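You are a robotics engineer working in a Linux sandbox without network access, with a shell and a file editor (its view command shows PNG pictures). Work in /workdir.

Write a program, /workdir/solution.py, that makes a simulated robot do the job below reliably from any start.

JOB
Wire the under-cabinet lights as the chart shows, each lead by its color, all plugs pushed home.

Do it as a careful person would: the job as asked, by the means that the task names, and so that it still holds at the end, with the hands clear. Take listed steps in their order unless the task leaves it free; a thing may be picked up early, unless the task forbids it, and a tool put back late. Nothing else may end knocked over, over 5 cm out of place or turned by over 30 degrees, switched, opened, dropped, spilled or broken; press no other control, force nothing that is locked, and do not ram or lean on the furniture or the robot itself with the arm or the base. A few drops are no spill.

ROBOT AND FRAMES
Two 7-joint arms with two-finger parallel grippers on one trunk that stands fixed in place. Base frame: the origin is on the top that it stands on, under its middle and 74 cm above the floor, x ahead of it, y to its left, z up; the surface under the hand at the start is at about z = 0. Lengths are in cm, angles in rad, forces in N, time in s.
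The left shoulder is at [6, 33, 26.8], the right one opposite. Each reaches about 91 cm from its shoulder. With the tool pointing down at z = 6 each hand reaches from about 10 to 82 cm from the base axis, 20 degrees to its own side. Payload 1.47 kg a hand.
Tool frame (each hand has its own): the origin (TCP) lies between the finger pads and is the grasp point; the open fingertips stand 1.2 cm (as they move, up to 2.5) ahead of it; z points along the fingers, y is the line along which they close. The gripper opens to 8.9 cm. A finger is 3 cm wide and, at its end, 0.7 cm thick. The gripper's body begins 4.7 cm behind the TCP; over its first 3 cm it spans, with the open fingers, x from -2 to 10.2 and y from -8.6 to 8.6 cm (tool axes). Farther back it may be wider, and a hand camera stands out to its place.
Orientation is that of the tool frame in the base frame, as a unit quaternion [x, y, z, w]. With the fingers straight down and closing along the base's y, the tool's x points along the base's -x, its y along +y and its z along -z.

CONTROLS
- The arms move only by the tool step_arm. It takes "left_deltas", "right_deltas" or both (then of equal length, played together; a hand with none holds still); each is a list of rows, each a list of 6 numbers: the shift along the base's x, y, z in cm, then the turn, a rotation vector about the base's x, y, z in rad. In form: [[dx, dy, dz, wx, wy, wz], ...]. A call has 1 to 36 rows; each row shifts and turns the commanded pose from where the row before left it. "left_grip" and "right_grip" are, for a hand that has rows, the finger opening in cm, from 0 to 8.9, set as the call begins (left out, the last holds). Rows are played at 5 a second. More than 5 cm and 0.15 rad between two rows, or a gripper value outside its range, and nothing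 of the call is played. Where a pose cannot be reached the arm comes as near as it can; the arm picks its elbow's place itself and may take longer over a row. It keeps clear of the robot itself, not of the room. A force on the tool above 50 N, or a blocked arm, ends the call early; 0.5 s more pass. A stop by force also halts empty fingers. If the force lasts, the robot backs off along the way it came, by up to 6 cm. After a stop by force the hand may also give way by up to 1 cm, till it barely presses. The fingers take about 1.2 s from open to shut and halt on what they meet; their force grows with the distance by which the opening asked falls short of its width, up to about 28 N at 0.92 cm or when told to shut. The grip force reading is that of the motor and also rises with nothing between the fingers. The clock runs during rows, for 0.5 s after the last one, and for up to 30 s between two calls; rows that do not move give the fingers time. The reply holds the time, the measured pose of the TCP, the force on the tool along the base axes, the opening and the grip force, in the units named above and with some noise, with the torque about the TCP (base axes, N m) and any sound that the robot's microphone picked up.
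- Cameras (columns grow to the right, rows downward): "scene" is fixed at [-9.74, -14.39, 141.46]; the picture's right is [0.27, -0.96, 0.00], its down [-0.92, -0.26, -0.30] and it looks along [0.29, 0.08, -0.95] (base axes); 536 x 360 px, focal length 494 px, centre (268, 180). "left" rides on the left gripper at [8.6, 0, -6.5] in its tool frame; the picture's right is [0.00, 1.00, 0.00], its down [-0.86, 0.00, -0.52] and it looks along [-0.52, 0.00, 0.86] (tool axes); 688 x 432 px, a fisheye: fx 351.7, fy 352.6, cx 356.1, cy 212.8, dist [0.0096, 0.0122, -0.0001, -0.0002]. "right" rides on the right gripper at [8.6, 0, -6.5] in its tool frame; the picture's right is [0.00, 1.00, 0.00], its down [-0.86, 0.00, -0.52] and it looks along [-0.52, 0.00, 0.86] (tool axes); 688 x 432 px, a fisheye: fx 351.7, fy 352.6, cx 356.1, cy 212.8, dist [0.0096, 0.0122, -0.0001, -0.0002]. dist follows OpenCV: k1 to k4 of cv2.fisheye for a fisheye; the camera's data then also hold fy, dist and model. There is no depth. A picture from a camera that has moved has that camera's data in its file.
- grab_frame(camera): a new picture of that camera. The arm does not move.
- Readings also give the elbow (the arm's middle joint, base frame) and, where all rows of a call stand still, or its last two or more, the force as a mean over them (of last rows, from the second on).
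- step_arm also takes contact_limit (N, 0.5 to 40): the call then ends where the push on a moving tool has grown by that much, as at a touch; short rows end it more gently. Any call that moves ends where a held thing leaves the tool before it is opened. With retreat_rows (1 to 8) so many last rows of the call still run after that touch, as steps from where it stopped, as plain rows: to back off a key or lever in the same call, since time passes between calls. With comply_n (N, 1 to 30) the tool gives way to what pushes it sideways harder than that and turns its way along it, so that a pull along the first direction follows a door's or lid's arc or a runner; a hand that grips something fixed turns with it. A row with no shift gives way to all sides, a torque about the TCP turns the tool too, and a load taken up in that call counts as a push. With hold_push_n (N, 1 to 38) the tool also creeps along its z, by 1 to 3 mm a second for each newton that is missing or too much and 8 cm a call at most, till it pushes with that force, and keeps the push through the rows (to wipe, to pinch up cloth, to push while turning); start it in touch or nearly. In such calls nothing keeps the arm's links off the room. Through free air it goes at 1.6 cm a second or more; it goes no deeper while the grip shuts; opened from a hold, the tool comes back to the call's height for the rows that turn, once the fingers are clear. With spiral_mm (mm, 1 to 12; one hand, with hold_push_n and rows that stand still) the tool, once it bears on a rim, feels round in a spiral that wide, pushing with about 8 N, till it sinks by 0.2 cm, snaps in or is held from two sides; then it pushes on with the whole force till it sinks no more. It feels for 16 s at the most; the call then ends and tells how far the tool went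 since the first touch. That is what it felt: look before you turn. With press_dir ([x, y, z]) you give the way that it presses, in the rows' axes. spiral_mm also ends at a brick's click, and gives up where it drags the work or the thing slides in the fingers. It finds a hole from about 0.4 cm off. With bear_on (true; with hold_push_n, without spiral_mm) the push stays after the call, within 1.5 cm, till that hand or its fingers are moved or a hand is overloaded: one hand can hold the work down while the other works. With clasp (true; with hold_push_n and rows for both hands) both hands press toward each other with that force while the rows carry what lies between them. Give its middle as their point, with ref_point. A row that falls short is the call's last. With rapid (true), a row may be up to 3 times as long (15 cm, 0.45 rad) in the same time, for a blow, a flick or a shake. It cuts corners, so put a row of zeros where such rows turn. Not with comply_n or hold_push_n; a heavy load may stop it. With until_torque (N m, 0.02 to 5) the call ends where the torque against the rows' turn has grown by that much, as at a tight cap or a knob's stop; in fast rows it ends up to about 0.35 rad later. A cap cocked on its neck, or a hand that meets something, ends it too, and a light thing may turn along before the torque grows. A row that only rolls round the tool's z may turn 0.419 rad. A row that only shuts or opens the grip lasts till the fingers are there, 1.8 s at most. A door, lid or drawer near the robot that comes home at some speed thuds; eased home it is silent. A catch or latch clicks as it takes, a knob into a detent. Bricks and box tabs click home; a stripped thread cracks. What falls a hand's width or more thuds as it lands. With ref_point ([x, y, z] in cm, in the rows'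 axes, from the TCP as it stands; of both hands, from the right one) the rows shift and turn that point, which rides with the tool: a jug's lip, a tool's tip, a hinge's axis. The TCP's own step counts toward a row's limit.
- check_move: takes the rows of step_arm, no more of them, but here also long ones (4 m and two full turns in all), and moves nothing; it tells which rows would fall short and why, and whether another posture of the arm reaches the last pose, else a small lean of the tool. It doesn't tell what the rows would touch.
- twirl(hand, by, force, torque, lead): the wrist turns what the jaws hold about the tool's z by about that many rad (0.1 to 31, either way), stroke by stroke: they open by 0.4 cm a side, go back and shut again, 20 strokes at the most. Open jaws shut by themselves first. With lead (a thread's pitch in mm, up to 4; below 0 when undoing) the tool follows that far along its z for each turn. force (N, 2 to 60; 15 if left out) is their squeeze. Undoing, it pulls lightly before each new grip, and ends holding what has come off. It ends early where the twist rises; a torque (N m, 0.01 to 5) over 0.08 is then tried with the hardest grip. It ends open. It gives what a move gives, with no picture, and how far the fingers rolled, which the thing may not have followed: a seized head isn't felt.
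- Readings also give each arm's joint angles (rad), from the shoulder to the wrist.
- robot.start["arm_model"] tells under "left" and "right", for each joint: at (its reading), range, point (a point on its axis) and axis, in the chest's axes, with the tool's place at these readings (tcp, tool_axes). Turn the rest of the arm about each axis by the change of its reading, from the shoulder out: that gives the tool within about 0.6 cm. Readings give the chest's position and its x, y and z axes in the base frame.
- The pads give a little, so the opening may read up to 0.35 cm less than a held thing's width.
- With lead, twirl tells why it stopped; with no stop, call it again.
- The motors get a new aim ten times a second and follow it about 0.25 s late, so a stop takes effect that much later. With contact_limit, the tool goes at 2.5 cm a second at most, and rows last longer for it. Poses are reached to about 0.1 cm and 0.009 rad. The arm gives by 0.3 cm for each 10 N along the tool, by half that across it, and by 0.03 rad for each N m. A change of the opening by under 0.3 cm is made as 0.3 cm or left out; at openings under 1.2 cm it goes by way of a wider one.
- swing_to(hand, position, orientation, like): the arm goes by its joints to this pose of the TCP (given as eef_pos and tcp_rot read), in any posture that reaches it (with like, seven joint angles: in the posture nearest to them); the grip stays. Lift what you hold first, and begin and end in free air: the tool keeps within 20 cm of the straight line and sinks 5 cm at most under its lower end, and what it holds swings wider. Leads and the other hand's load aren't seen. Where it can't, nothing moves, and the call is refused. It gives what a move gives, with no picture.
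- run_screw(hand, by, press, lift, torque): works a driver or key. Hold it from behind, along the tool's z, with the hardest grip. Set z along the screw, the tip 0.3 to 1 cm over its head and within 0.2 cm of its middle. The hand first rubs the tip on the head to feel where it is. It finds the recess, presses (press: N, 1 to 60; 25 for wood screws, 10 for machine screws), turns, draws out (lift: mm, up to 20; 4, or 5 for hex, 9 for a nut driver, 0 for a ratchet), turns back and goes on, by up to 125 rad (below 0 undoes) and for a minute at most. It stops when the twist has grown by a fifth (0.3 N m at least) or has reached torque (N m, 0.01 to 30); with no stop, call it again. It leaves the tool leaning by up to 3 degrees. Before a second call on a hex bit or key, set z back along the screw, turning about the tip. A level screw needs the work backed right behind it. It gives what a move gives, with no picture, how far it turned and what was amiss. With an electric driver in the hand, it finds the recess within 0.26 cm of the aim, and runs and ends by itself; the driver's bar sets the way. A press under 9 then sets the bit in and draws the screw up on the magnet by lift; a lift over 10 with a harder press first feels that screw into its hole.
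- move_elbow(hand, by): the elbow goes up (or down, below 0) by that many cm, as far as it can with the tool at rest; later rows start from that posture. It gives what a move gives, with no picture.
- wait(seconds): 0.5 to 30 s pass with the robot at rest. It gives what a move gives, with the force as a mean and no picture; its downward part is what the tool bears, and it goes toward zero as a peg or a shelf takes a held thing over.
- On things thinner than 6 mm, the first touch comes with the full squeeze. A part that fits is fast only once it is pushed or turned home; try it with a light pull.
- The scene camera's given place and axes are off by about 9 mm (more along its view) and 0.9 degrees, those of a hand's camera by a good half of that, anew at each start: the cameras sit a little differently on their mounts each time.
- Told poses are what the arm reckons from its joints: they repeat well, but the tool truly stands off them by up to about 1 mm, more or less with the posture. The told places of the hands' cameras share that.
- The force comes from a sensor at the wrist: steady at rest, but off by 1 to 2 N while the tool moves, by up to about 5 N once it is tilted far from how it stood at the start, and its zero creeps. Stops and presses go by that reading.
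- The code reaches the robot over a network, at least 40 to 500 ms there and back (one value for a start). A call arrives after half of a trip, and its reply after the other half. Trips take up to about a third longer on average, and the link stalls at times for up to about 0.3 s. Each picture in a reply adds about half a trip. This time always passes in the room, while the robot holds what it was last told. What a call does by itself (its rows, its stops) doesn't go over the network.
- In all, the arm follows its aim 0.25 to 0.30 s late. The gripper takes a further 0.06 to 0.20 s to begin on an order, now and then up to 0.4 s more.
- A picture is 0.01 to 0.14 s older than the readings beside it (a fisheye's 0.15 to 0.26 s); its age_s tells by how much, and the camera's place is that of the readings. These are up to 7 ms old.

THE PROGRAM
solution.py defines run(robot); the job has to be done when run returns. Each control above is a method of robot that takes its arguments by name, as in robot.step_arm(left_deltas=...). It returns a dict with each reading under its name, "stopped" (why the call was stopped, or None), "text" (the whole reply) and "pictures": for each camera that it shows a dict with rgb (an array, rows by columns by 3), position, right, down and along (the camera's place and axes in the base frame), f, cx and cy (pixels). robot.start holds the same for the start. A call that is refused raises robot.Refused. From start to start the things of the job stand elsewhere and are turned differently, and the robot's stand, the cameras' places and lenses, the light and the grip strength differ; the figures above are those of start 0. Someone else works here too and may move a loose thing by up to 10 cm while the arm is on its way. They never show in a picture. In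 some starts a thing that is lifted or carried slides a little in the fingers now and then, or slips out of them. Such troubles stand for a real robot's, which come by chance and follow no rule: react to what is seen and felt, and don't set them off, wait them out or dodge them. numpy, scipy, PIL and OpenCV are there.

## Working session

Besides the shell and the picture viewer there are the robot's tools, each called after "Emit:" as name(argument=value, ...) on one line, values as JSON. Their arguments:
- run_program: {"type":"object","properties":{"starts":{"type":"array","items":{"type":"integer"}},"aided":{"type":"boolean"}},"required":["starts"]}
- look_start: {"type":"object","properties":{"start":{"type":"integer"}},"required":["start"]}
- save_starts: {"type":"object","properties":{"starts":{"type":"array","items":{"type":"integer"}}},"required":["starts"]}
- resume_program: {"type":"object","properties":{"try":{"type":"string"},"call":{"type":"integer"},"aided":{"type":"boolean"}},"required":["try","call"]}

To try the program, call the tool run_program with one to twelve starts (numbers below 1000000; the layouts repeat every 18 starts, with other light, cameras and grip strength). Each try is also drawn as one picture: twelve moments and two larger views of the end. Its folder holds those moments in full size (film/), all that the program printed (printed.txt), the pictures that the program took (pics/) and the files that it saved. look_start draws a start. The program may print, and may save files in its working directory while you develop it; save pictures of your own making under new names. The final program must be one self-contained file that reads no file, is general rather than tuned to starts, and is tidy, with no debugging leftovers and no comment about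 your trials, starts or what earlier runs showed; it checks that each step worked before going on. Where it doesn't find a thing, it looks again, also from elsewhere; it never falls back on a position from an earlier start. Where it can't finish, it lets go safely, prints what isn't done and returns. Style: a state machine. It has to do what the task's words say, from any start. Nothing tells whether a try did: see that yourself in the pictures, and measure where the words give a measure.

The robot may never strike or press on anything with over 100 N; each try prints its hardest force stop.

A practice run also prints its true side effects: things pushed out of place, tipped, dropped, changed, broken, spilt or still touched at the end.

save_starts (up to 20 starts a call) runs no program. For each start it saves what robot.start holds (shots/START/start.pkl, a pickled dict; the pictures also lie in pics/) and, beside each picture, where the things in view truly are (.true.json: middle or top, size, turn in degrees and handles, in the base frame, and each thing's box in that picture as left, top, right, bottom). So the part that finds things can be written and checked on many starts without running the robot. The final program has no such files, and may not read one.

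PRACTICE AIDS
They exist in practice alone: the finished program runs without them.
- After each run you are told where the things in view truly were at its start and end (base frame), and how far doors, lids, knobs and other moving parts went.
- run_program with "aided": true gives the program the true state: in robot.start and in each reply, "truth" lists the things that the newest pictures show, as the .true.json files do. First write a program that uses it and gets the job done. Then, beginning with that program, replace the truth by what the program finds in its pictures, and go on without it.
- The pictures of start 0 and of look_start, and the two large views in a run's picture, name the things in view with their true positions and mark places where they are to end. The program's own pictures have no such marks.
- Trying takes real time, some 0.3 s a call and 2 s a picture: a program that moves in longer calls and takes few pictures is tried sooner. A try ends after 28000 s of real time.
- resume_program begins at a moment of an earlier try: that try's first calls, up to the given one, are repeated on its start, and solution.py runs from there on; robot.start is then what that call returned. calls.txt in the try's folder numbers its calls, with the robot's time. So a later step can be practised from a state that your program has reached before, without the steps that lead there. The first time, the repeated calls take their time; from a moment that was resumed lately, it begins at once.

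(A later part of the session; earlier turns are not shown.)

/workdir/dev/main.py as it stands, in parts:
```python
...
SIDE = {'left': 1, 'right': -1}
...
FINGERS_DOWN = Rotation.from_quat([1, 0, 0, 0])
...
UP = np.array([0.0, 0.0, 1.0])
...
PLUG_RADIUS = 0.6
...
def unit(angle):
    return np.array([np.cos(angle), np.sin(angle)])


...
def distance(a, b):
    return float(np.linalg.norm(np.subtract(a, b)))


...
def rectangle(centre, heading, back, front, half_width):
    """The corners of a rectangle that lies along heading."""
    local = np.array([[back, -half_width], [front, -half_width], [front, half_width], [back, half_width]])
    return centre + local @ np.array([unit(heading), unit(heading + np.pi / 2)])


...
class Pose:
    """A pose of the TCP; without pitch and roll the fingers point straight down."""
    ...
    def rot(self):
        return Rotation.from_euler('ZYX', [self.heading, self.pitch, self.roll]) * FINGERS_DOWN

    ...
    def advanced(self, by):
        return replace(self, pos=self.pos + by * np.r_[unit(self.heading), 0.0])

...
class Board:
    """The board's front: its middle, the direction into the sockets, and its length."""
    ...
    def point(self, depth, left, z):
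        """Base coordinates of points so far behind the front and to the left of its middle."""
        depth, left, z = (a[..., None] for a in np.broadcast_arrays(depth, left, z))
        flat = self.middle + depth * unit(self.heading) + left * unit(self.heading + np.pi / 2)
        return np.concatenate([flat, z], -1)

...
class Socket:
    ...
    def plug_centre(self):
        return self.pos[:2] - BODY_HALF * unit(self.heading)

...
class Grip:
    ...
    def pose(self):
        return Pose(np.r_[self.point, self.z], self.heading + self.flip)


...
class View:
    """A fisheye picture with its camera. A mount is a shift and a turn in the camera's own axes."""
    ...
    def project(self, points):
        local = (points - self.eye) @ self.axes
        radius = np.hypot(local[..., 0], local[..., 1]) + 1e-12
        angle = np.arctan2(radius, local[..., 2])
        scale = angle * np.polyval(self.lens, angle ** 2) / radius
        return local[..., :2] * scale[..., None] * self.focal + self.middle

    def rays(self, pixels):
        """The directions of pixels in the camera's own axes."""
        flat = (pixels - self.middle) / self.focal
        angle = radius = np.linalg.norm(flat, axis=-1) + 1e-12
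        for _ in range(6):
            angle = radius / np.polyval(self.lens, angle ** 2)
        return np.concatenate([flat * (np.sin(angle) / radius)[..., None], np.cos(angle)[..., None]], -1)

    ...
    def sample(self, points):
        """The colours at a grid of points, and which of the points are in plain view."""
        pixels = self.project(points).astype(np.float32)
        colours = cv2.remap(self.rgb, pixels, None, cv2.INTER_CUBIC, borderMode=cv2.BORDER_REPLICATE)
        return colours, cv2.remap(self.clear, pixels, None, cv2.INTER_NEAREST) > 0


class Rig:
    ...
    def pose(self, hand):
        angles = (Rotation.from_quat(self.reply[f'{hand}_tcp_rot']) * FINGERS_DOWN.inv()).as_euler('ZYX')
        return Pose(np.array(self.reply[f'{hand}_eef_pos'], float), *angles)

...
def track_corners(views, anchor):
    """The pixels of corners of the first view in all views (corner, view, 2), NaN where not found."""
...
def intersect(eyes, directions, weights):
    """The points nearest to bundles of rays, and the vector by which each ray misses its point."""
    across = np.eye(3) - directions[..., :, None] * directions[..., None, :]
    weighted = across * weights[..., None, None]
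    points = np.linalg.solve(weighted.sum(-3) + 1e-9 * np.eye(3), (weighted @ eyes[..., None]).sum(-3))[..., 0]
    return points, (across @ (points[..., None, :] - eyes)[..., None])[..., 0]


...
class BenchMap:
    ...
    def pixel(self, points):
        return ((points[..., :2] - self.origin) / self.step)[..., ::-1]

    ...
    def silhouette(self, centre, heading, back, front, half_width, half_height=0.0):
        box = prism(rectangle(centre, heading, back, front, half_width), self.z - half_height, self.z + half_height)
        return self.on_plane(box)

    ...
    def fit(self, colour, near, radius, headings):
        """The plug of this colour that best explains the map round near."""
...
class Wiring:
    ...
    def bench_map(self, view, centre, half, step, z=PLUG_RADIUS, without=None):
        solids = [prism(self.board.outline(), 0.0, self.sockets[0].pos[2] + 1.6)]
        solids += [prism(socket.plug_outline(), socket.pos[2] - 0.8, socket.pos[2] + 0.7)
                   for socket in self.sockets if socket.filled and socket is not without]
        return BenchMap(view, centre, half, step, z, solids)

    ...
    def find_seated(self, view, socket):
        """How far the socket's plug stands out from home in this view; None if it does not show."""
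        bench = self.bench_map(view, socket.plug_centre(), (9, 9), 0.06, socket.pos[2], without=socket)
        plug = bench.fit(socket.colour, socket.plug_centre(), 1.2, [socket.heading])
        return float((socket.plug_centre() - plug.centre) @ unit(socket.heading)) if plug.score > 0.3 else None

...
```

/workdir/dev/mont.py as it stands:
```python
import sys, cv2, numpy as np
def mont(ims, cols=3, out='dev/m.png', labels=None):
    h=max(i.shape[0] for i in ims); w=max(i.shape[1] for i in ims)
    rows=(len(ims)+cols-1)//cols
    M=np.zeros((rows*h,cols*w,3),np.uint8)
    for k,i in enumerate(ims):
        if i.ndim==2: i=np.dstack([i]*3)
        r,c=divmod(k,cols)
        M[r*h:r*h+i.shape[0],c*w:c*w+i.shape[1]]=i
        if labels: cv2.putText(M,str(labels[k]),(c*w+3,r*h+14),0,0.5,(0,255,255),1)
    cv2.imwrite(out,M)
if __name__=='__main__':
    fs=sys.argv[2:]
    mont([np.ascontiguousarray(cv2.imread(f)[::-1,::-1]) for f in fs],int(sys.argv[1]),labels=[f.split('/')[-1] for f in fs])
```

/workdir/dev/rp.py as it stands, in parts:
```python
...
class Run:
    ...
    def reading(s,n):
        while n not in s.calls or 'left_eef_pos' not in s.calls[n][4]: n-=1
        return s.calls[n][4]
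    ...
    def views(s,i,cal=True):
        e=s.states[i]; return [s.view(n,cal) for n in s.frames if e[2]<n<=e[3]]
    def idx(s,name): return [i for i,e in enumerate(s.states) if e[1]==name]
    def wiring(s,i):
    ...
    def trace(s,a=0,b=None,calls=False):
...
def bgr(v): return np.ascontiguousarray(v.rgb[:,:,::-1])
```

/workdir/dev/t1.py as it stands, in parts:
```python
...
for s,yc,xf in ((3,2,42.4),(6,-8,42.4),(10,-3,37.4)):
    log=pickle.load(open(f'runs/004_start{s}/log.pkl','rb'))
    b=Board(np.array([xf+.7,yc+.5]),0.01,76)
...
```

View /workdir/runs/010_start3/film.png

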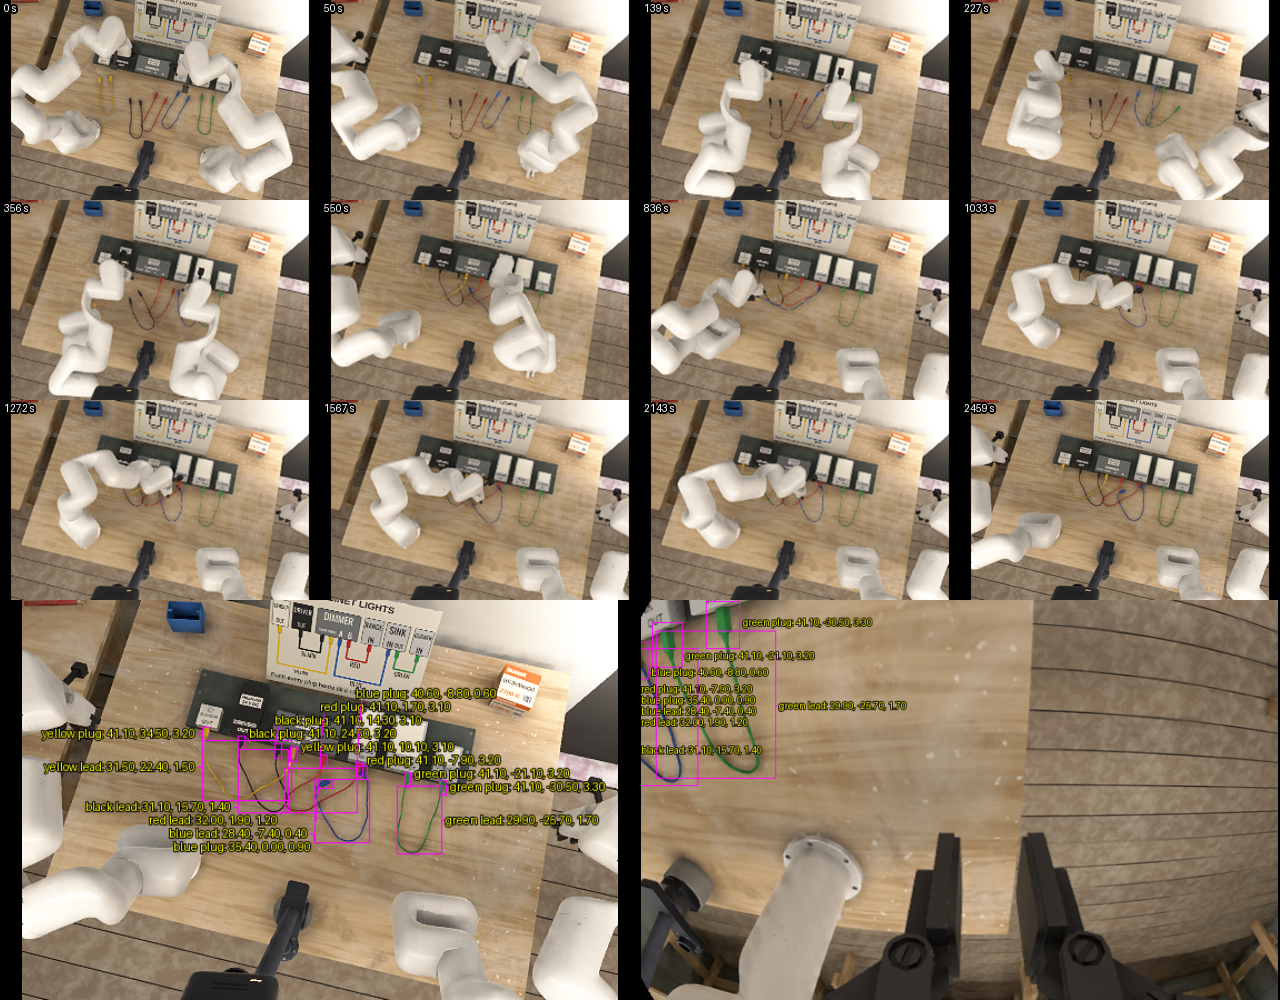

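```bash
cd /workdir
cat >> dev/rp.py <<'E'
PAL={'yellow':(0,220,255),'red':(0,0,255),'blue':(255,80,0),'green':(0,200,0),'black':(30,30,30)}
def show_map(v,m,plugs=(),grips=(),scale=1,labels=True):
    grid=np.dstack([*np.meshgrid(m.origin[0]+m.step*np.arange(m.shape[0]),m.origin[1]+m.step*np.arange(m.shape[1]),indexing='ij'),np.full(m.shape,m.z)])
    im=v.sample(grid)[0][:,:,::-1].copy(); lab=np.full_like(im,190); lab[~m.seen]=(110,90,90); lab[m.metal]=255
    for c,k in m.masks.items(): lab[k]=PAL[c]
    out=[]
    for a in (im,lab) if labels else (im,):
        a=cv2.resize(a,None,fx=scale,fy=scale,interpolation=cv2.INTER_LINEAR)
        P=lambda x:np.round(((m.pixel(x)+.5)*scale-.5)*16).astype(np.int32)
        for p in plugs:
            cv2.polylines(a,[cv2.convexHull(P(m.silhouette(p.centre,p.heading,-1.3,1.3,.58,.5))),P(rectangle(p.centre,p.heading,1.3,2.3,.26))],True,(255,0,255),1,cv2.LINE_AA,4)
        for g in grips:
            for sd in (1,-1): cv2.polylines(a,[P(rectangle(g.point+sd*(g.opening/2+.4)*unit(g.heading+np.pi/2),g.heading,-1.5,1.5,.4))],True,(255,255,0),1,cv2.LINE_AA,4)
        out.append(np.ascontiguousarray(a[::-1,::-1]))
    return out
E
python - <<'E'
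import sys; sys.path.insert(0,'dev')
from rp import *
r=Run('010_start3'); r.trace(65,81,True); r.trace(81,128)
for n,c in r.calls.items():
    if c[4].get('heard') and 'snap' not in str(c[4]['heard']): print(n,c[4]['heard'])
ims=[]
for i in (66,73,76,114):
    v=r.views(i)[-1]; ims.append(bgr(v))
ims+= [bgr(r.views(i)[-1]) for i in (68,121)]
mont(ims,2)
E
```

```text
65 survey [252-255] approach left blue [34.5   6.39] h0.61 sc1.30 ->y6.0 firm -0.7 z3.05 c0.74
      253 556.9 [32.27, 18.59, 22.89] gap 2.24 F [-0.2, 0.2, 0.6]  
66 approach [255-257] grasp left blue [34.5   6.39] h0.61 sc1.30 ->y6.0 firm -0.7 z3.05 c0.74
      256 561.3 [31.49, 4.36, 10.25] gap 2.24 F [-0.4, 0.1, 0.1]  
67 grasp [257-262] carry 
      258 563.5 [31.5, 4.38, 10.25] gap 1.84 F [-0.3, 0.3, -0.2]  
      259 566.5 [34.08, 6.2, 6.46] gap 1.84 F [-0.2, 0.1, 0.1]  
      260 567.7 [33.95, 6.38, 6.48] gap 1.84 F [-0.4, 0.0, 0.3]  
      261 570.5 [33.94, 6.27, 3.09] gap 1.84 F [0.5, 0.1, 0.6]  
      262 572.7 [33.94, 6.26, 3.11] gap 1.25 F [0.5, 0.0, 0.3]  
68 carry [262-265] put_down 
      263 575.7 [33.99, 6.21, 8.01] gap 1.25 F [-0.1, 0.3, 0.0]  
      264 577.7 [36.35, 6.05, 7.95] gap 1.25 F [-0.3, 0.1, -0.3]  
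69 put_down [265-270] survey 
      266 579.6 [36.31, 6.06, 6.55] gap 1.25 F [-0.2, -0.2, 0.1]  
      267 582.0 [35.04, 6.82, 6.43] gap 1.25 F [-0.2, 0.0, -0.2]  
      268 584.9 [35.03, 6.79, 3.17] gap 1.25 F [-0.3, -0.1, 0.2]  
      269 586.9 [35.03, 6.79, 3.16] gap 1.84 F [0.1, 0.0, 0.2]  
      270 589.1 [35.04, 6.86, 11.08] gap 1.84 F [-0.1, 0.0, 0.0]  
70 survey [270-273] approach left blue [22.4  17.67] h0.09 sc0.79 ->y6.0 cord -8.3 z2.65 c7.89
      271 592.9 [32.25, 18.43, 22.8] gap 2.03 F [2.1, -8.9, -4.6]  
71 approach [273-277] survey 
      274 595.4 [31.48, 18.28, 22.46] gap 2.03 F [1.2, -5.2, 0.4] stopped in row 1 (left hand): the held thing left the tool;  
      276 597.4 [30.38, 17.99, 22.05] gap 1.63 F [1.0, -4.6, -2.1] stopped in row 2 (left hand): the held thing left the tool;  
72 survey [277-282] approach right blue [39.3  -8.66] h6.11 sc1.23 ->y6.0 cord -3.3 z2.65 c1.78
      278 599.0 [28.79, -22.27, 25.02] gap 2.24 F [0.0, -0.6, 0.1] stopped in row 3 (left hand): the held thing left the tool;  pop, thud
      279 603.0 [28.77, -22.28, 25.0] gap 2.24 F [0.2, -0.4, 0.3]  
      280 604.7 [27.18, -23.35, 25.86] gap 2.24 F [-0.1, -0.4, 0.1]  
73 approach [282-284] grasp right blue [39.3  -8.66] h6.11 sc1.23 ->y6.0 cord -7.3 z2.65 c4.45
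      283 608.4 [35.79, -6.68, 12.76] gap 2.24 F [-0.2, -0.3, -0.2]  
74 grasp [284-290] survey 
      285 610.6 [35.78, -6.7, 12.75] gap 1.44 F [-0.3, -0.4, -0.1]  
      286 614.4 [33.27, -4.94, 6.52] gap 1.44 F [0.1, -0.4, 0.1]  
      287 615.6 [33.44, -4.86, 6.46] gap 1.44 F [0.0, -0.4, -0.1]  
      288 618.6 [33.39, -4.92, 2.92] gap 1.44 F [0.1, -0.8, 2.0] stopped in row 12 (right hand): the force on the tool change 
      289 620.6 [33.39, -4.92, 2.95] gap 2.03 F [-0.2, -0.9, 1.0]  
      290 622.8 [33.4, -4.92, 10.92] gap 2.03 F [-0.1, -0.6, 0.0]  
75 survey [290-293] approach left blue [29.9  23.99] h0.17 sc1.23 ->y6.0 firm -0.6 z2.70 c0.06
      291 626.4 [32.19, 18.66, 23.01] gap 1.89 F [-0.1, 0.1, 0.4]  
76 approach [293-295] grasp left blue [29.9  23.99] h0.17 sc1.23 ->y6.0 firm -0.6 z2.70 c0.06
      294 631.1 [26.31, 23.41, 10.14] gap 1.89 F [-0.2, -0.1, 0.3]  
77 grasp [295-301] survey 
      296 633.0 [26.32, 23.4, 10.15] gap 2.16 F [0.0, -0.1, 0.3]  
      297 636.0 [29.44, 23.79, 6.5] gap 2.16 F [0.1, -0.1, 0.2]  
      298 639.0 [29.45, 23.79, 2.72] gap 2.16 F [0.0, 0.1, 0.5]  
      299 641.0 [29.45, 23.79, 2.73] gap 1.68 F [0.0, -0.2, 0.7]  
      300 642.8 [29.45, 23.79, 2.72] gap 2.32 F [0.0, -0.1, 0.6]  
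      301 645.1 [29.41, 23.82, 11.0] gap 2.32 F [-0.1, -0.1, 0.0]  
78 survey [301-304] approach left blue [29.9  24.01] h0.20 sc1.23 ->y6.0 firm -0.6 z2.70 c0.46
      302 648.9 [32.21, 18.63, 23.02] gap 2.32 F [-0.1, 0.1, 0.3]  
79 approach [304-306] grasp left blue [29.9  24.01] h0.20 sc1.23 ->y6.0 firm -0.6 z2.70 c0.46
      305 653.5 [26.3, 23.21, 10.2] gap 2.32 F [0.2, 0.0, 0.1]  
80 grasp [306-311] survey 
      307 656.8 [29.48, 23.82, 6.47] gap 2.32 F [-0.3, -0.1, 0.2]  
      308 659.9 [29.5, 23.65, 2.65] gap 2.32 F [-0.2, -0.1, 0.2]  
      309 662.3 [29.5, 23.65, 2.65] gap 1.63 F [-0.2, -0.2, 0.2]  
      310 664.1 [29.5, 23.65, 2.65] gap 2.21 F [-0.1, 0.1, 0.3]  
      311 666.3 [29.48, 23.67, 10.96] gap 2.21 F [0.2, -0.4, 0.2]  
81 survey [311-314] approach left blue [29.8 23.8] h0.23 sc1.21 ->y6.0 firm -0.6 z2.70 c0.86
82 approach [314-316] grasp left blue [29.8 23.8] h0.23 sc1.21 ->y6.0 firm -0.6 z2.70 c0.86
83 grasp [316-322] survey 
84 survey [322-325] approach left blue [29.8  23.79] h0.23 sc1.24 ->y6.0 body 0.4 z2.70 c1.26
85 approach [325-327] grasp left blue [29.8  23.79] h0.23 sc1.24 ->y6.0 body 0.4 z2.70 c1.26
86 grasp [327-333] survey 
87 survey [333-336] approach left blue [29.8  23.89] h0.26 sc1.21 ->y6.0 firm -0.6 z2.70 c1.26
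88 approach [336-338] grasp left blue [29.8  23.89] h0.26 sc1.21 ->y6.0 firm -0.6 z2.70 c1.26
89 grasp [338-344] survey 
90 survey [344-347] approach left blue [29.7  23.86] h0.26 sc1.29 ->y6.0 firm -1.0 z2.70 c0.78
91 approach [347-349] grasp left blue [29.7  23.86] h0.26 sc1.29 ->y6.0 body 2.0 z2.70 c1.35
92 grasp [349-355] survey 
93 survey [355-358] approach left blue [29.7  23.84] h0.26 sc1.26 ->y6.0 firm -1.0 z2.70 c0.78
94 approach [358-360] grasp left blue [29.7  23.84] h0.26 sc1.26 ->y6.0 body -1.8 z3.05 c1.65
95 grasp [360-367] survey 
96 survey [367-370] approach left blue [29.9  23.46] h0.17 sc1.22 ->y6.0 firm -1.0 z2.70 c1.06
97 approach [370-372] grasp left blue [29.9  23.46] h0.17 sc1.22 ->y6.0 firm -1.0 z2.70 c1.06
98 grasp [372-378] survey 
99 survey [378-381] approach left blue [30.   23.99] h0.23 sc1.15 ->y6.0 body -1.8 z3.05 c2.05
100 approach [381-383] grasp left blue [30.   23.99] h0.23 sc1.15 ->y6.0 body 1.2 z2.70 c1.31
101 grasp [383-390] survey 
102 survey [390-393] approach left blue [29.8  23.48] h0.23 sc1.23 ->y6.0 firm -1.0 z2.70 c1.06
103 approach [393-395] grasp left blue [29.8  23.48] h0.23 sc1.23 ->y6.0 firm -1.0 z2.70 c1.46
104 grasp [395-401] survey 
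105 survey [401-404] approach left blue [29.8  23.53] h0.23 sc1.23 ->y6.0 firm -1.0 z2.70 c1.46
106 approach [404-406] grasp left blue [29.8  23.53] h0.23 sc1.23 ->y6.0 firm -1.0 z2.70 c1.46
107 grasp [406-412] survey 
108 survey [412-415] approach left blue [29.8  23.53] h0.23 sc1.25 ->y6.0 body 0.4 z2.70 c1.66
109 approach [415-417] grasp left blue [29.8  23.53] h0.23 sc1.25 ->y6.0 body 0.4 z2.70 c1.66
110 grasp [417-421] pull_clear 
111 pull_clear [421-422] put_down 
112 put_down [422-427] survey 
113 survey [427-430] approach left blue [32.4  10.73] h5.70 sc1.20 ->y6.0 firm -0.7 z3.05 c0.70
114 approach [430-432] grasp left blue [32.4  10.73] h5.70 sc1.20 ->y6.0 firm -0.7 z3.05 c0.77
115 grasp [432-435] carry 
116 carry [435-438] put_down 
117 put_down [438-443] survey 
118 survey [443-446] approach left blue [30.8   4.72] h5.41 sc1.29 ->y6.0 firm -0.6 z2.70 c0.02
119 approach [446-448] grasp left blue [30.8   4.72] h5.41 sc1.29 ->y6.0 firm -0.6 z2.70 c0.48
120 grasp [448-452] carry 
121 carry [452-455] put_down 
122 put_down [455-460] survey 
123 survey [460-463] approach left blue [30.8   4.68] h5.44 sc1.26 ->y6.0 firm -0.6 z2.70 c0.02
124 approach [463-465] grasp left blue [30.8   4.68] h5.44 sc1.26 ->y6.0 firm -0.6 z2.70 c0.17
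125 grasp [465-468] carry 
126 carry [468-471] put_down 
127 put_down [471-476] survey 
278 pop, thud
```

View /workdir/dev/m.png

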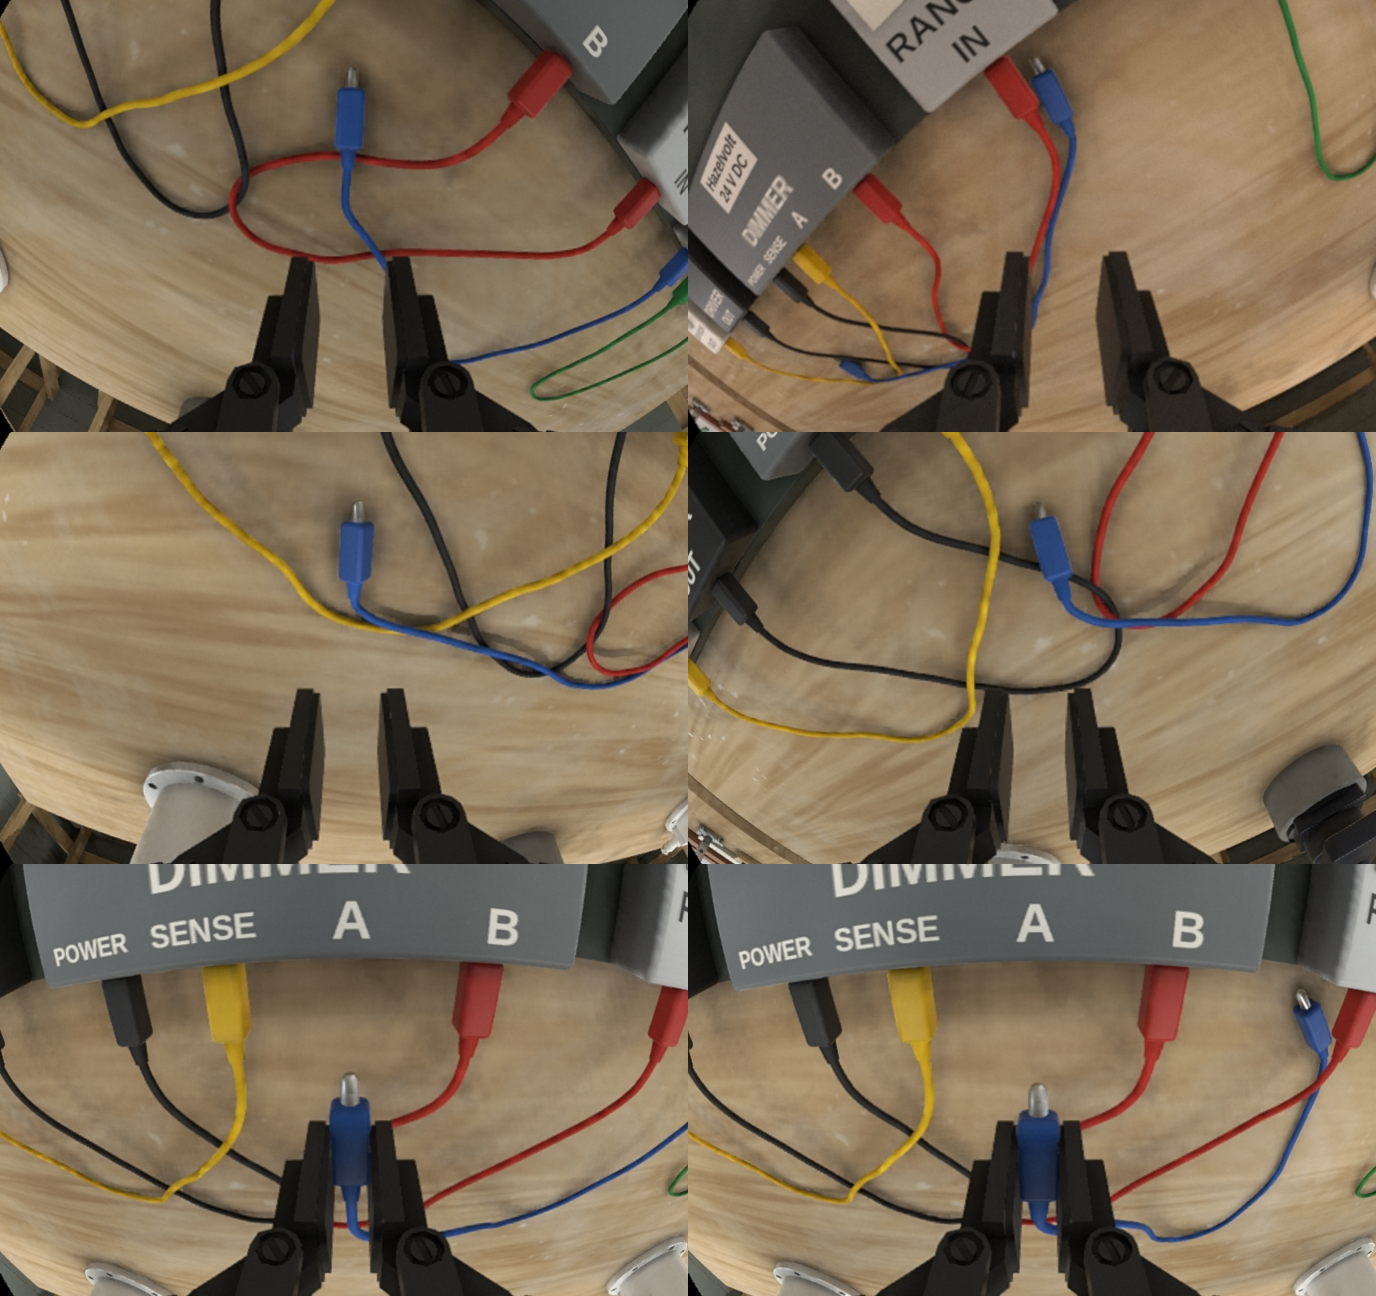

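```bash
cd /workdir; python - <<'E'
import sys; sys.path.insert(0,'dev')
from rp import *
np.set_printoptions(precision=3)
F=pickle.load(open('dev/fix1.pkl','rb'))
for h in SIDE: print('004',h,F[3,h][:3],np.degrees(F[3,h][3:]))
for d in ('009_start3','010_start3','009_start0','010_start0'):
    r=Run(d)
    V=r.views(2)
    for h in SIDE:
        m=r.mounts[h]; vs=[v for v in V if v.hand==h][:7]
        b=r.wiring(1).board if 0 else Board(**r.states[1][5]['board'])
        tr=track_corners(vs,b.point(0.,SIDE[h]*18,3.)); seen=np.isfinite(tr[...,0])
        D=np.stack([v.rays(np.nan_to_num(tr[:,i]))@v.axes.T for i,v in enumerate(vs)],1)
        X,ms=intersect(np.array([v.eye for v in vs]),D,seen*1.); e=(np.linalg.norm(ms,axis=-1)*seen).max(1); z=X[e<.08,2]
        print(d,h,m[:3],np.degrees(m[3:]),len(tr),'table z',np.median(z[z<.35]).round(3) if (z<.35).any() else None,(z<.35).sum(),'top',np.median(z[z>4]).round(2),seen.sum(0))
r=Run('010_start3'); ims=[]
for i in (8,23,43,68,116,149):
    w=r.wiring(i); v=r.views(i)[0]; pose=v.tool; centre = pose.advanced(-w.grip.along).pos - (w.grip.z - PLUG_RADIUS) * UP
    T=min((t for t in v.truth if t['name']==w.plug.colour+' plug'),key=lambda t:distance(t['centre'],centre))
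    S=4; im=cv2.resize(bgr(v)[190:370,300:410],None,fx=S,fy=S,interpolation=cv2.INTER_CUBIC)
    R=Rotation.from_euler('ZY',[np.radians(T['yaw']+90),np.radians(90-T['tilt'])]); print(T)
    P=lambda q:((v.project(np.array(T['centre'])+R.apply(q))-[300,190]+.5)*S).astype(int)
    for z in (.6,-.6): cv2.polylines(im,[P([[1.3,.6,z],[1.3,-.6,z],[-1.3,-.6,z],[-1.3,.6,z]])],True,(255,0,255) if z>0 else (0,255,255),1)
    cv2.circle(im,tuple(P([2.3,0,0])),3,(0,0,255),-1)
    ims.append(im)
mont(ims,3)
E
```

```text
004 left [0.112 0.061 0.273] [-0.492  0.476  0.245]
004 right [-0.564  0.28   0.472] [-0.527 -0.664  0.224]
009_start3 left [ 0.173  0.101 -0.126] [-0.352  0.251  0.08 ] 43 table z -0.015 7 top 4.7 [43 39 38 39 34 34 36]
009_start3 right [-0.634  0.231 -0.073] [-0.541 -0.569  0.523] 60 table z -0.18 9 top 4.58 [60 49 49 47 43 48 45]
010_start3 left [0.102 0.12  0.344] [-0.298  0.399  0.303] 47 table z 0.066 5 top 4.68 [47 44 45 45 36 31 33]
010_start3 right [-0.591  0.365  0.356] [-0.34  -0.608  0.414] 59 table z -0.0 11 top 4.71 [58 46 44 47 35 34 34]
009_start0 left [-0.094 -0.041  0.194] [ 0.379  0.05  -0.041] 50 table z 0.114 7 top 4.69 [50 45 46 44 34 37 31]
009_start0 right [0.382 0.533 0.485] [-0.057  0.601  0.718] 42 table z -0.006 9 top 4.57 [42 33 34 34 28 33 30]
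010_start0 left [-0.176 -0.139  0.016] [ 0.258  0.208 -0.046] 49 table z -0.033 7 top 4.59 [49 44 46 48 38 38 31]
010_start0 right [0.406 0.588 0.627] [0.035 0.485 0.542] 39 table z -0.042 7 top 4.64 [39 33 34 32 25 26 26]
{'name': 'green plug', 'centre': [37.1, -21.1, 6.0], 'size': [1.2, 1.2, 4.6], 'yaw': -90.0, 'tilt': 90, 'foot_top_z': [5.3, 6.6]}
{'name': 'yellow plug', 'centre': [37.2, 34.5, 5.8], 'size': [1.2, 1.2, 4.6], 'yaw': -90.0, 'tilt': 90, 'foot_top_z': [5.2, 6.5]}
{'name': 'black plug', 'centre': [37.0, 14.4, 6.0], 'size': [1.2, 1.2, 4.6], 'yaw': -90.0, 'tilt': 90, 'foot_top_z': [5.4, 6.7]}
{'name': 'blue plug', 'centre': [37.1, 6.0, 5.7], 'size': [1.2, 1.2, 4.6], 'yaw': -90.0, 'tilt': 78, 'foot_top_z': [4.7, 6.8]}
{'name': 'blue plug', 'centre': [37.0, 6.0, 5.9], 'size': [1.2, 1.2, 4.6], 'yaw': -90.0, 'tilt': 66, 'foot_top_z': [4.4, 7.4]}
{'name': 'blue plug', 'centre': [37.2, 6.0, 6.4], 'size': [1.2, 1.2, 4.6], 'yaw': -91.0, 'tilt': 79, 'foot_top_z': [5.3, 7.5]}
```

View /workdir/dev/m.png

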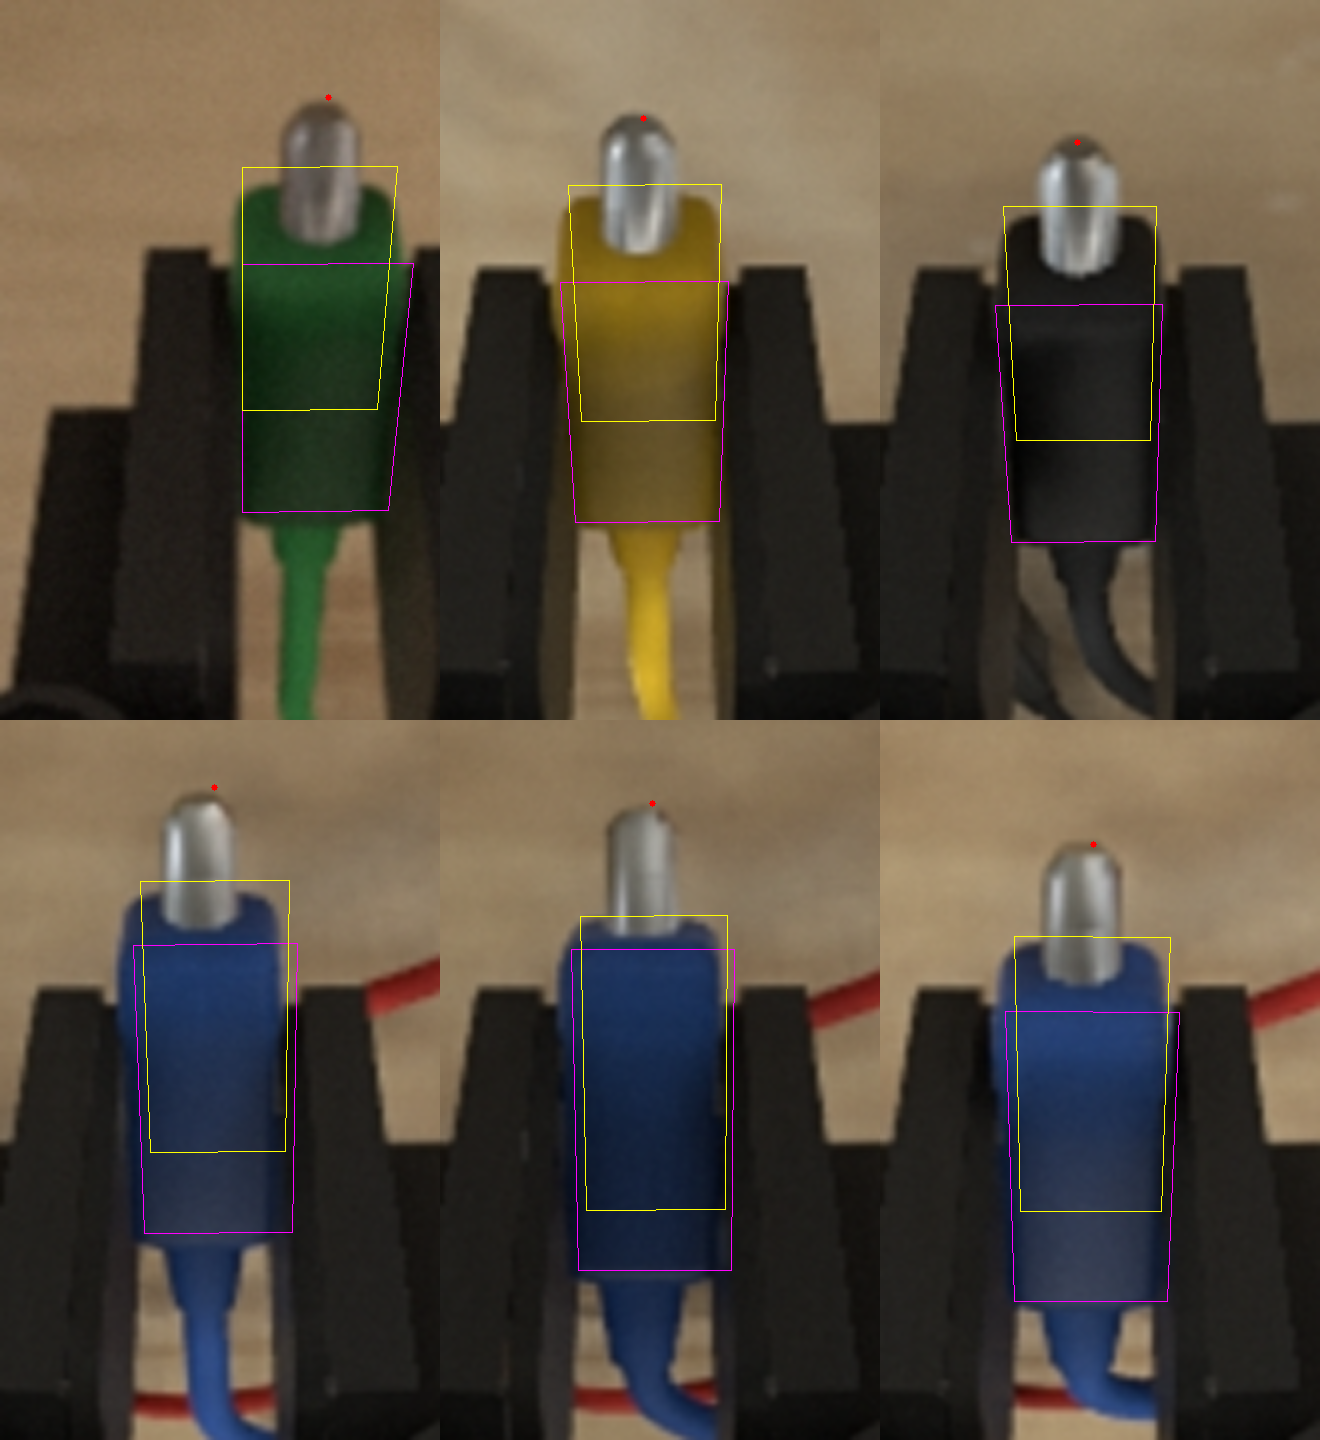

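```bash
cd /workdir
cat > dev/held0.py <<'E'
import sys; sys.path.insert(0,'dev')
from rp import *
def cases(runs):
    for d in runs:
        r=Run(d)
        for i in r.idx('carry'):
            V=r.views(i)
            if not V or not V[0].truth: continue
            w=r.wiring(i); v=V[0]; pose=v.tool
            nom=pose.advanced(-w.grip.along).pos-(w.grip.z-PLUG_RADIUS)*UP
            T=min((t for t in v.truth if t['name']==w.plug.colour+' plug'),key=lambda t:distance(t['centre'],nom))
            yield d,i,r,w,v,nom,T
if __name__=='__main__':
    ims=[]; C=list(cases(['010_start3','010_start0']))
    print(len(C),[(c[1],c[6]['tilt'],c[2].reading(c[4].n)[c[4].hand+'_finger_gap']) for c in C if c[6]['tilt']!=90])
    r=Run('010_start0')
    for i in r.idx('inspect')[:1]:
        V=r.views(i); w=r.wiring(i)
        for k in w.sockets: k.filled=True
        for k in w.sockets:
            v=min(V[:2],key=lambda v:distance(v.eye,k.pos)); print(k.colour,w.find_seated(v,k),end='; ')
        k=w.socket
        for v in (min(V[:2],key=lambda v:distance(v.eye,k.pos)),V[-1]):
            b=w.bench_map(v,k.plug_centre(),(9,9),.06,k.pos[2],without=k); p=b.fit(k.colour,k.plug_centre(),1.2,[k.heading]); print(p.score,p.centre,k.pos)
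            ims+=show_map(v,b,[p],scale=2)
    mont(ims,2)
E
python dev/held0.py
```

```text
58 [(48, 93, 1.25), (68, 78, 1.25), (116, 66, 1.25), (121, 72, 1.25), (126, 76, 1.25), (131, 83, 1.25), (136, 79, 1.25), (141, 75, 1.25), (143, 77, 1.25), (149, 79, 1.25), (154, 77, 1.25), (159, 79, 1.25), (164, 78, 1.25), (169, 80, 1.25), (174, 79, 1.25), (179, 81, 1.25), (181, 81, 1.25), (187, 82, 1.25), (194, 83, 1.25), (201, 85, 1.2), (206, 80, 1.25), (211, 81, 1.25), (230, 84, 1.25), (237, 79, 1.25), (239, 78, 1.25), (245, 76, 1.25), (250, 85, 1.25), (257, 76, 1.25), (259, 77, 1.25), (264, 76, 1.25), (266, 76, 1.25), (271, 74, 1.25), (276, 81, 1.28), (281, 81, 1.25), (283, 81, 1.25), (289, 81, 1.25), (291, 81, 1.25)]
yellow 0.17979384866412035; black 0.1195890995283718; black 0.05979454976418945; yellow 0.3599978966997998; blue 0.3599978966997998; red 0.3595876973282407; red 0.3595876973282407; blue 0.3593825976424611; green 0.3595876973282407; green 0.3591774979566816; 1.07710862159729 [40.84  0.15] [42.5   0.16  3.15]
1.0232263803482056 [40.78  0.21] [42.5   0.16  3.15]
```

View /workdir/dev/m.png

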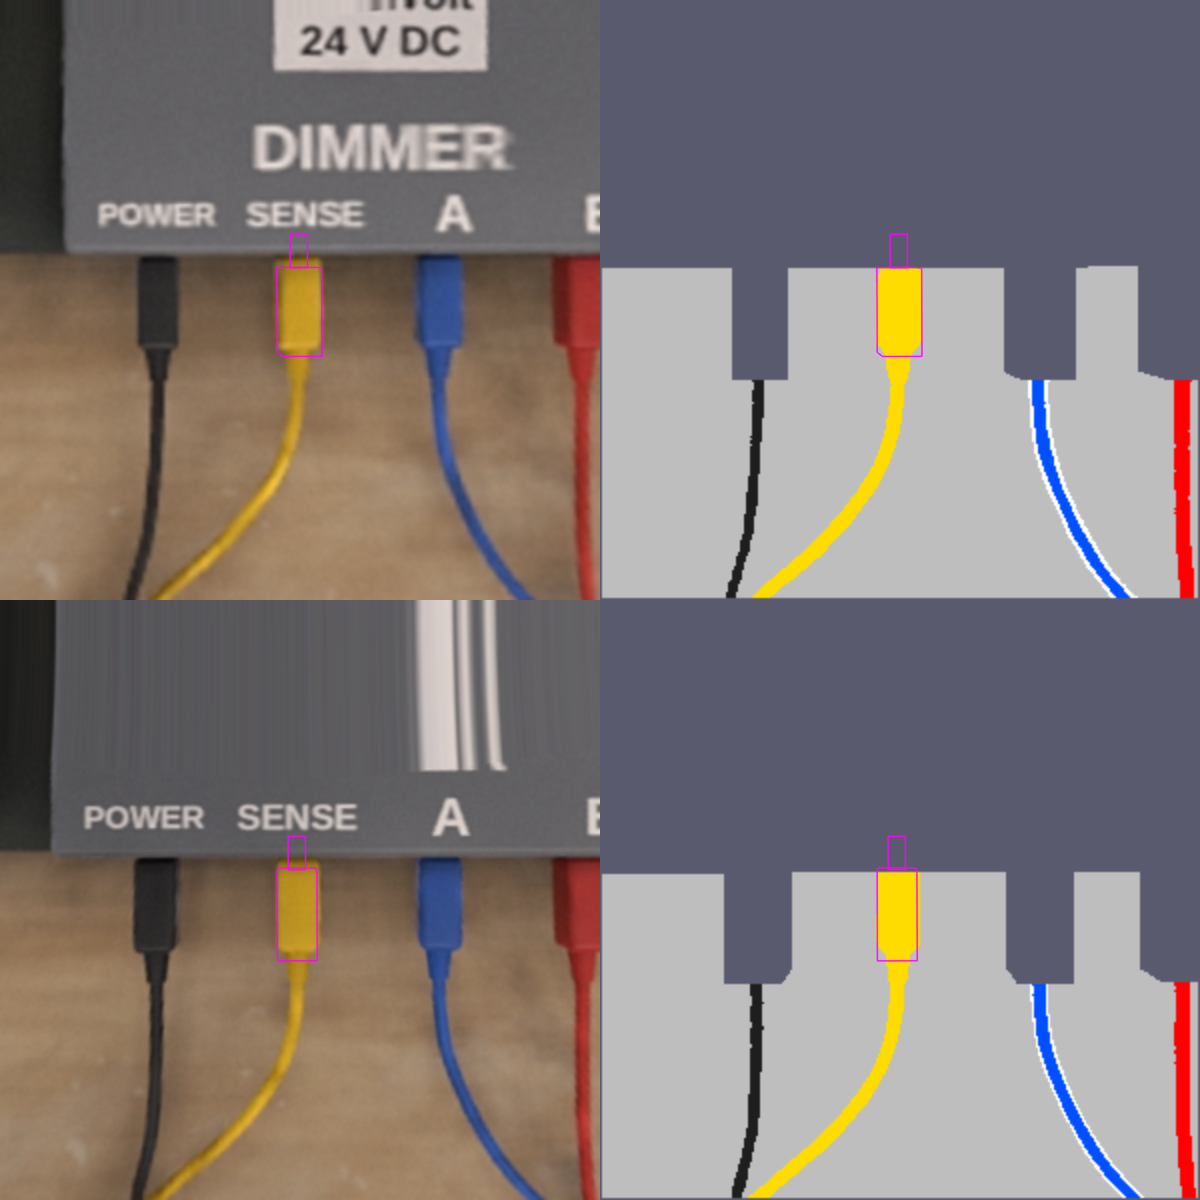

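```bash
cd /workdir; python - <<'E'
import sys; sys.path.insert(0,'dev')
from rp import *
F=pickle.load(open('dev/fix1.pkl','rb'))
ims=[]
log=pickle.load(open(f'runs/004_start3/log.pkl','rb'))
for h in ('left',):
    E=[e for e in log if e['name'].startswith('cal') and e['hand']==h]
    M=np.sort([e['pic']['rgb'] for e in E],0)[-2][:,:,::-1]
    g=lambda a:cv2.resize((255*(a/255.)**.6).astype(np.uint8),None,fx=5,fy=5,interpolation=cv2.INTER_CUBIC)
    ims+=[g(M[265:365,130:250]),g(M[265:365,460:580])]
r=Run('010_start3'); V=[v for v in r.views(2) if v.hand=='left']
M=np.sort([v.rgb for v in V],0)[-2][:,:,::-1]
ims+=[g(M[240:340,240:360]),g(M[240:340,350:470])]
mont(ims,2)
E
```

```text
(no output)
```

View /workdir/dev/m.png

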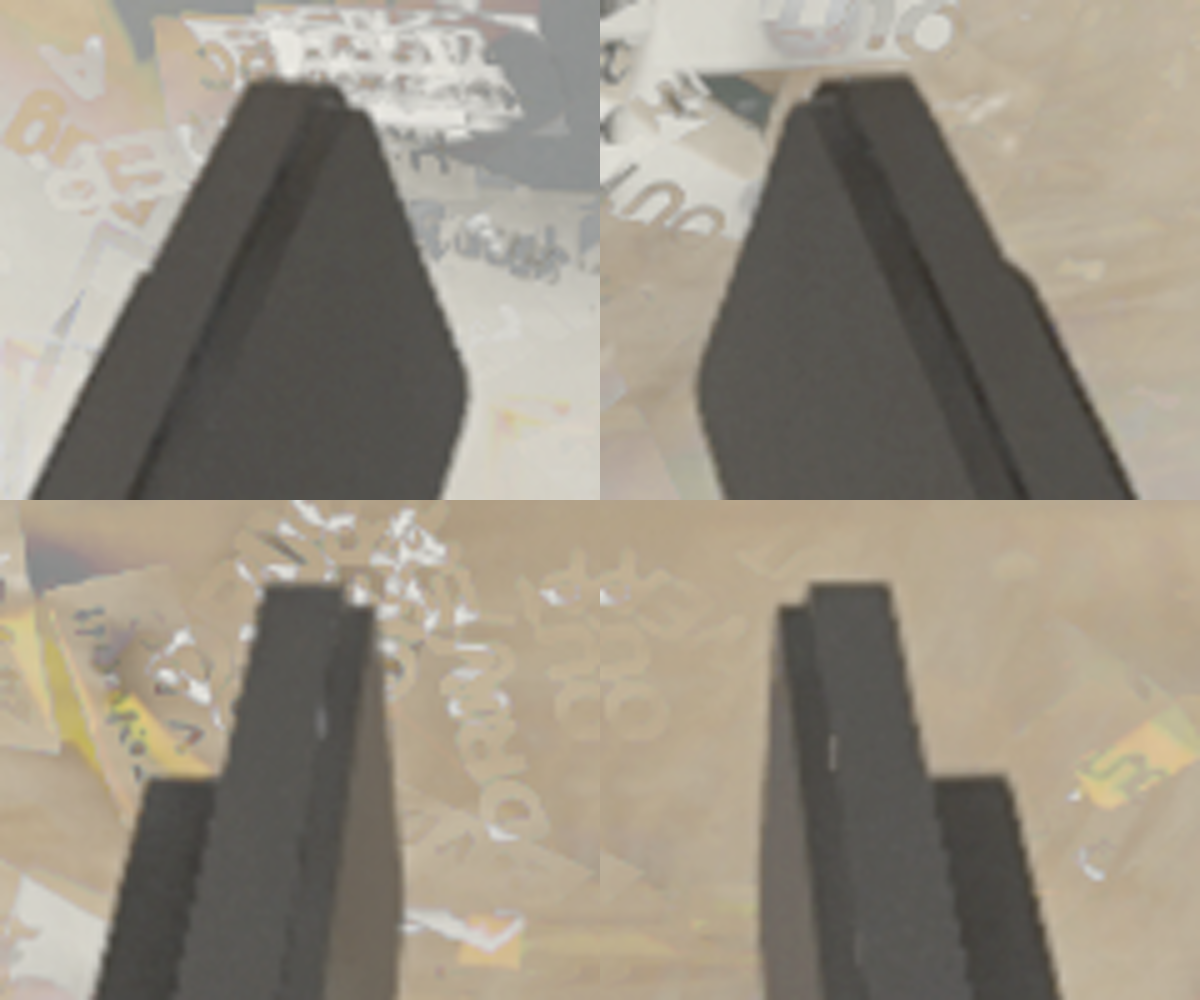

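```bash
cd /workdir; cat > dev/fing.py <<'E'
import sys; sys.path.insert(0,'dev')
from rp import *
np.set_printoptions(precision=3)
def edge(profile,coords):
    g=np.gradient(profile); k=g.argmax(); w=np.clip(g-0.5*g[k],0,None)*(abs(coords-coords[k])<0.15); return (w*coords).sum()/w.sum()
def corners(V,tool,gap,tip):
    v=V[0]; keep=v.rgb; v.rgb=np.sort([u.rgb for u in V],0)[-2]
    out=[]
    for side in (1,-1):
        y0=gap/2+.75; span=np.arange(-.45,.45,.01)
        def grey(y,z):
            y,z=np.broadcast_arrays(y,z); P=tool.pos+tool.rot.apply(np.stack([np.full(y.shape,1.5),side*y,z],-1).reshape(-1,3)).reshape(*y.shape,3)
            return cv2.GaussianBlur(np.minimum(v.sample(P)[0].mean(-1),110),(0,0),2)
        y=edge(grey(y0+span,np.linspace(tip-1.2,tip-.5,20)[:,None]).mean(0),y0+span)
        z=edge(grey(np.linspace(y-.42,y-.12,12)[:,None],tip+span).mean(0),tip+span)
        out.append((side*y,z))
    v.rgb=keep
    return np.array(out)
if __name__=='__main__':
    F=pickle.load(open('dev/fix1.pkl','rb'))
    for s in (3,5,6,10):
        log=pickle.load(open(f'runs/004_start{s}/log.pkl','rb'))
        for h in SIDE:
            E=[e for e in log if e['name'].startswith('cal') and e['hand']==h]
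            T=[Pose(e['pos'],*(Rotation.from_quat(e['quat'])*FINGERS_DOWN.inv()).as_euler('ZYX')) for e in E]
            V=[View(e['pic'],t,e['gap'],F[s,h]) for e,t in zip(E,T)]
            c=corners(V,T[0],E[0]['gap'],1.2); print(s,h,E[0]['gap'],'thick',((c[0,0]-c[1,0]-E[0]['gap'])/2).round(3),'mid',c[:,0].mean().round(3),'z',c[:,1])
    for d in ('009_start3','010_start3','009_start0','010_start0'):
        r=Run(d); A=r.views(2)
        for h in SIDE:
            V=[v for v in A if v.hand==h]; gap=r.reading(V[0].n)[h+'_finger_gap']
            c=corners(V,V[0].tool,gap,2.5); print(d,h,gap,'thick',((c[0,0]-c[1,0]-gap)/2).round(3),'mid',c[:,0].mean().round(3),'z',c[:,1],r.mounts[h][2].round(2))
E
python dev/fing.py
```

```text
3 left 8.88 thick 0.86 mid 0.061 z [1.104 1.102]
3 right 8.88 thick 0.809 mid -0.027 z [1.028 1.007]
5 left 8.88 thick 0.718 mid 0.057 z [1.049 0.976]
5 right 8.88 thick 0.779 mid -0.014 z [1.054 0.997]
6 left 8.89 thick 0.776 mid 0.027 z [0.996 1.053]
6 right 8.89 thick 0.814 mid 0.04 z [1.034 1.052]
10 left 8.88 thick 0.707 mid 0.049 z [1.04  0.988]
10 right 8.88 thick 0.697 mid -0.037 z [0.948 0.928]
009_start3 left 2.16 thick 0.778 mid 0.054 z [2.125 2.094] -0.13
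009_start3 right 2.24 thick 0.805 mid -0.069 z [2.218 2.282] -0.07
010_start3 left 2.16 thick 0.708 mid -0.007 z [2.172 2.175] 0.34
010_start3 right 2.24 thick 0.718 mid -0.066 z [2.112 2.159] 0.36
009_start0 left 2.23 thick 0.676 mid 0.052 z [2.331 2.3  ] 0.19
009_start0 right 2.2 thick 0.71 mid -0.034 z [2.308 2.348] 0.48
010_start0 left 2.23 thick 0.73 mid -0.048 z [2.416 2.4  ] 0.02
010_start0 right 2.2 thick 0.674 mid -0.048 z [2.23  2.255] 0.63
```

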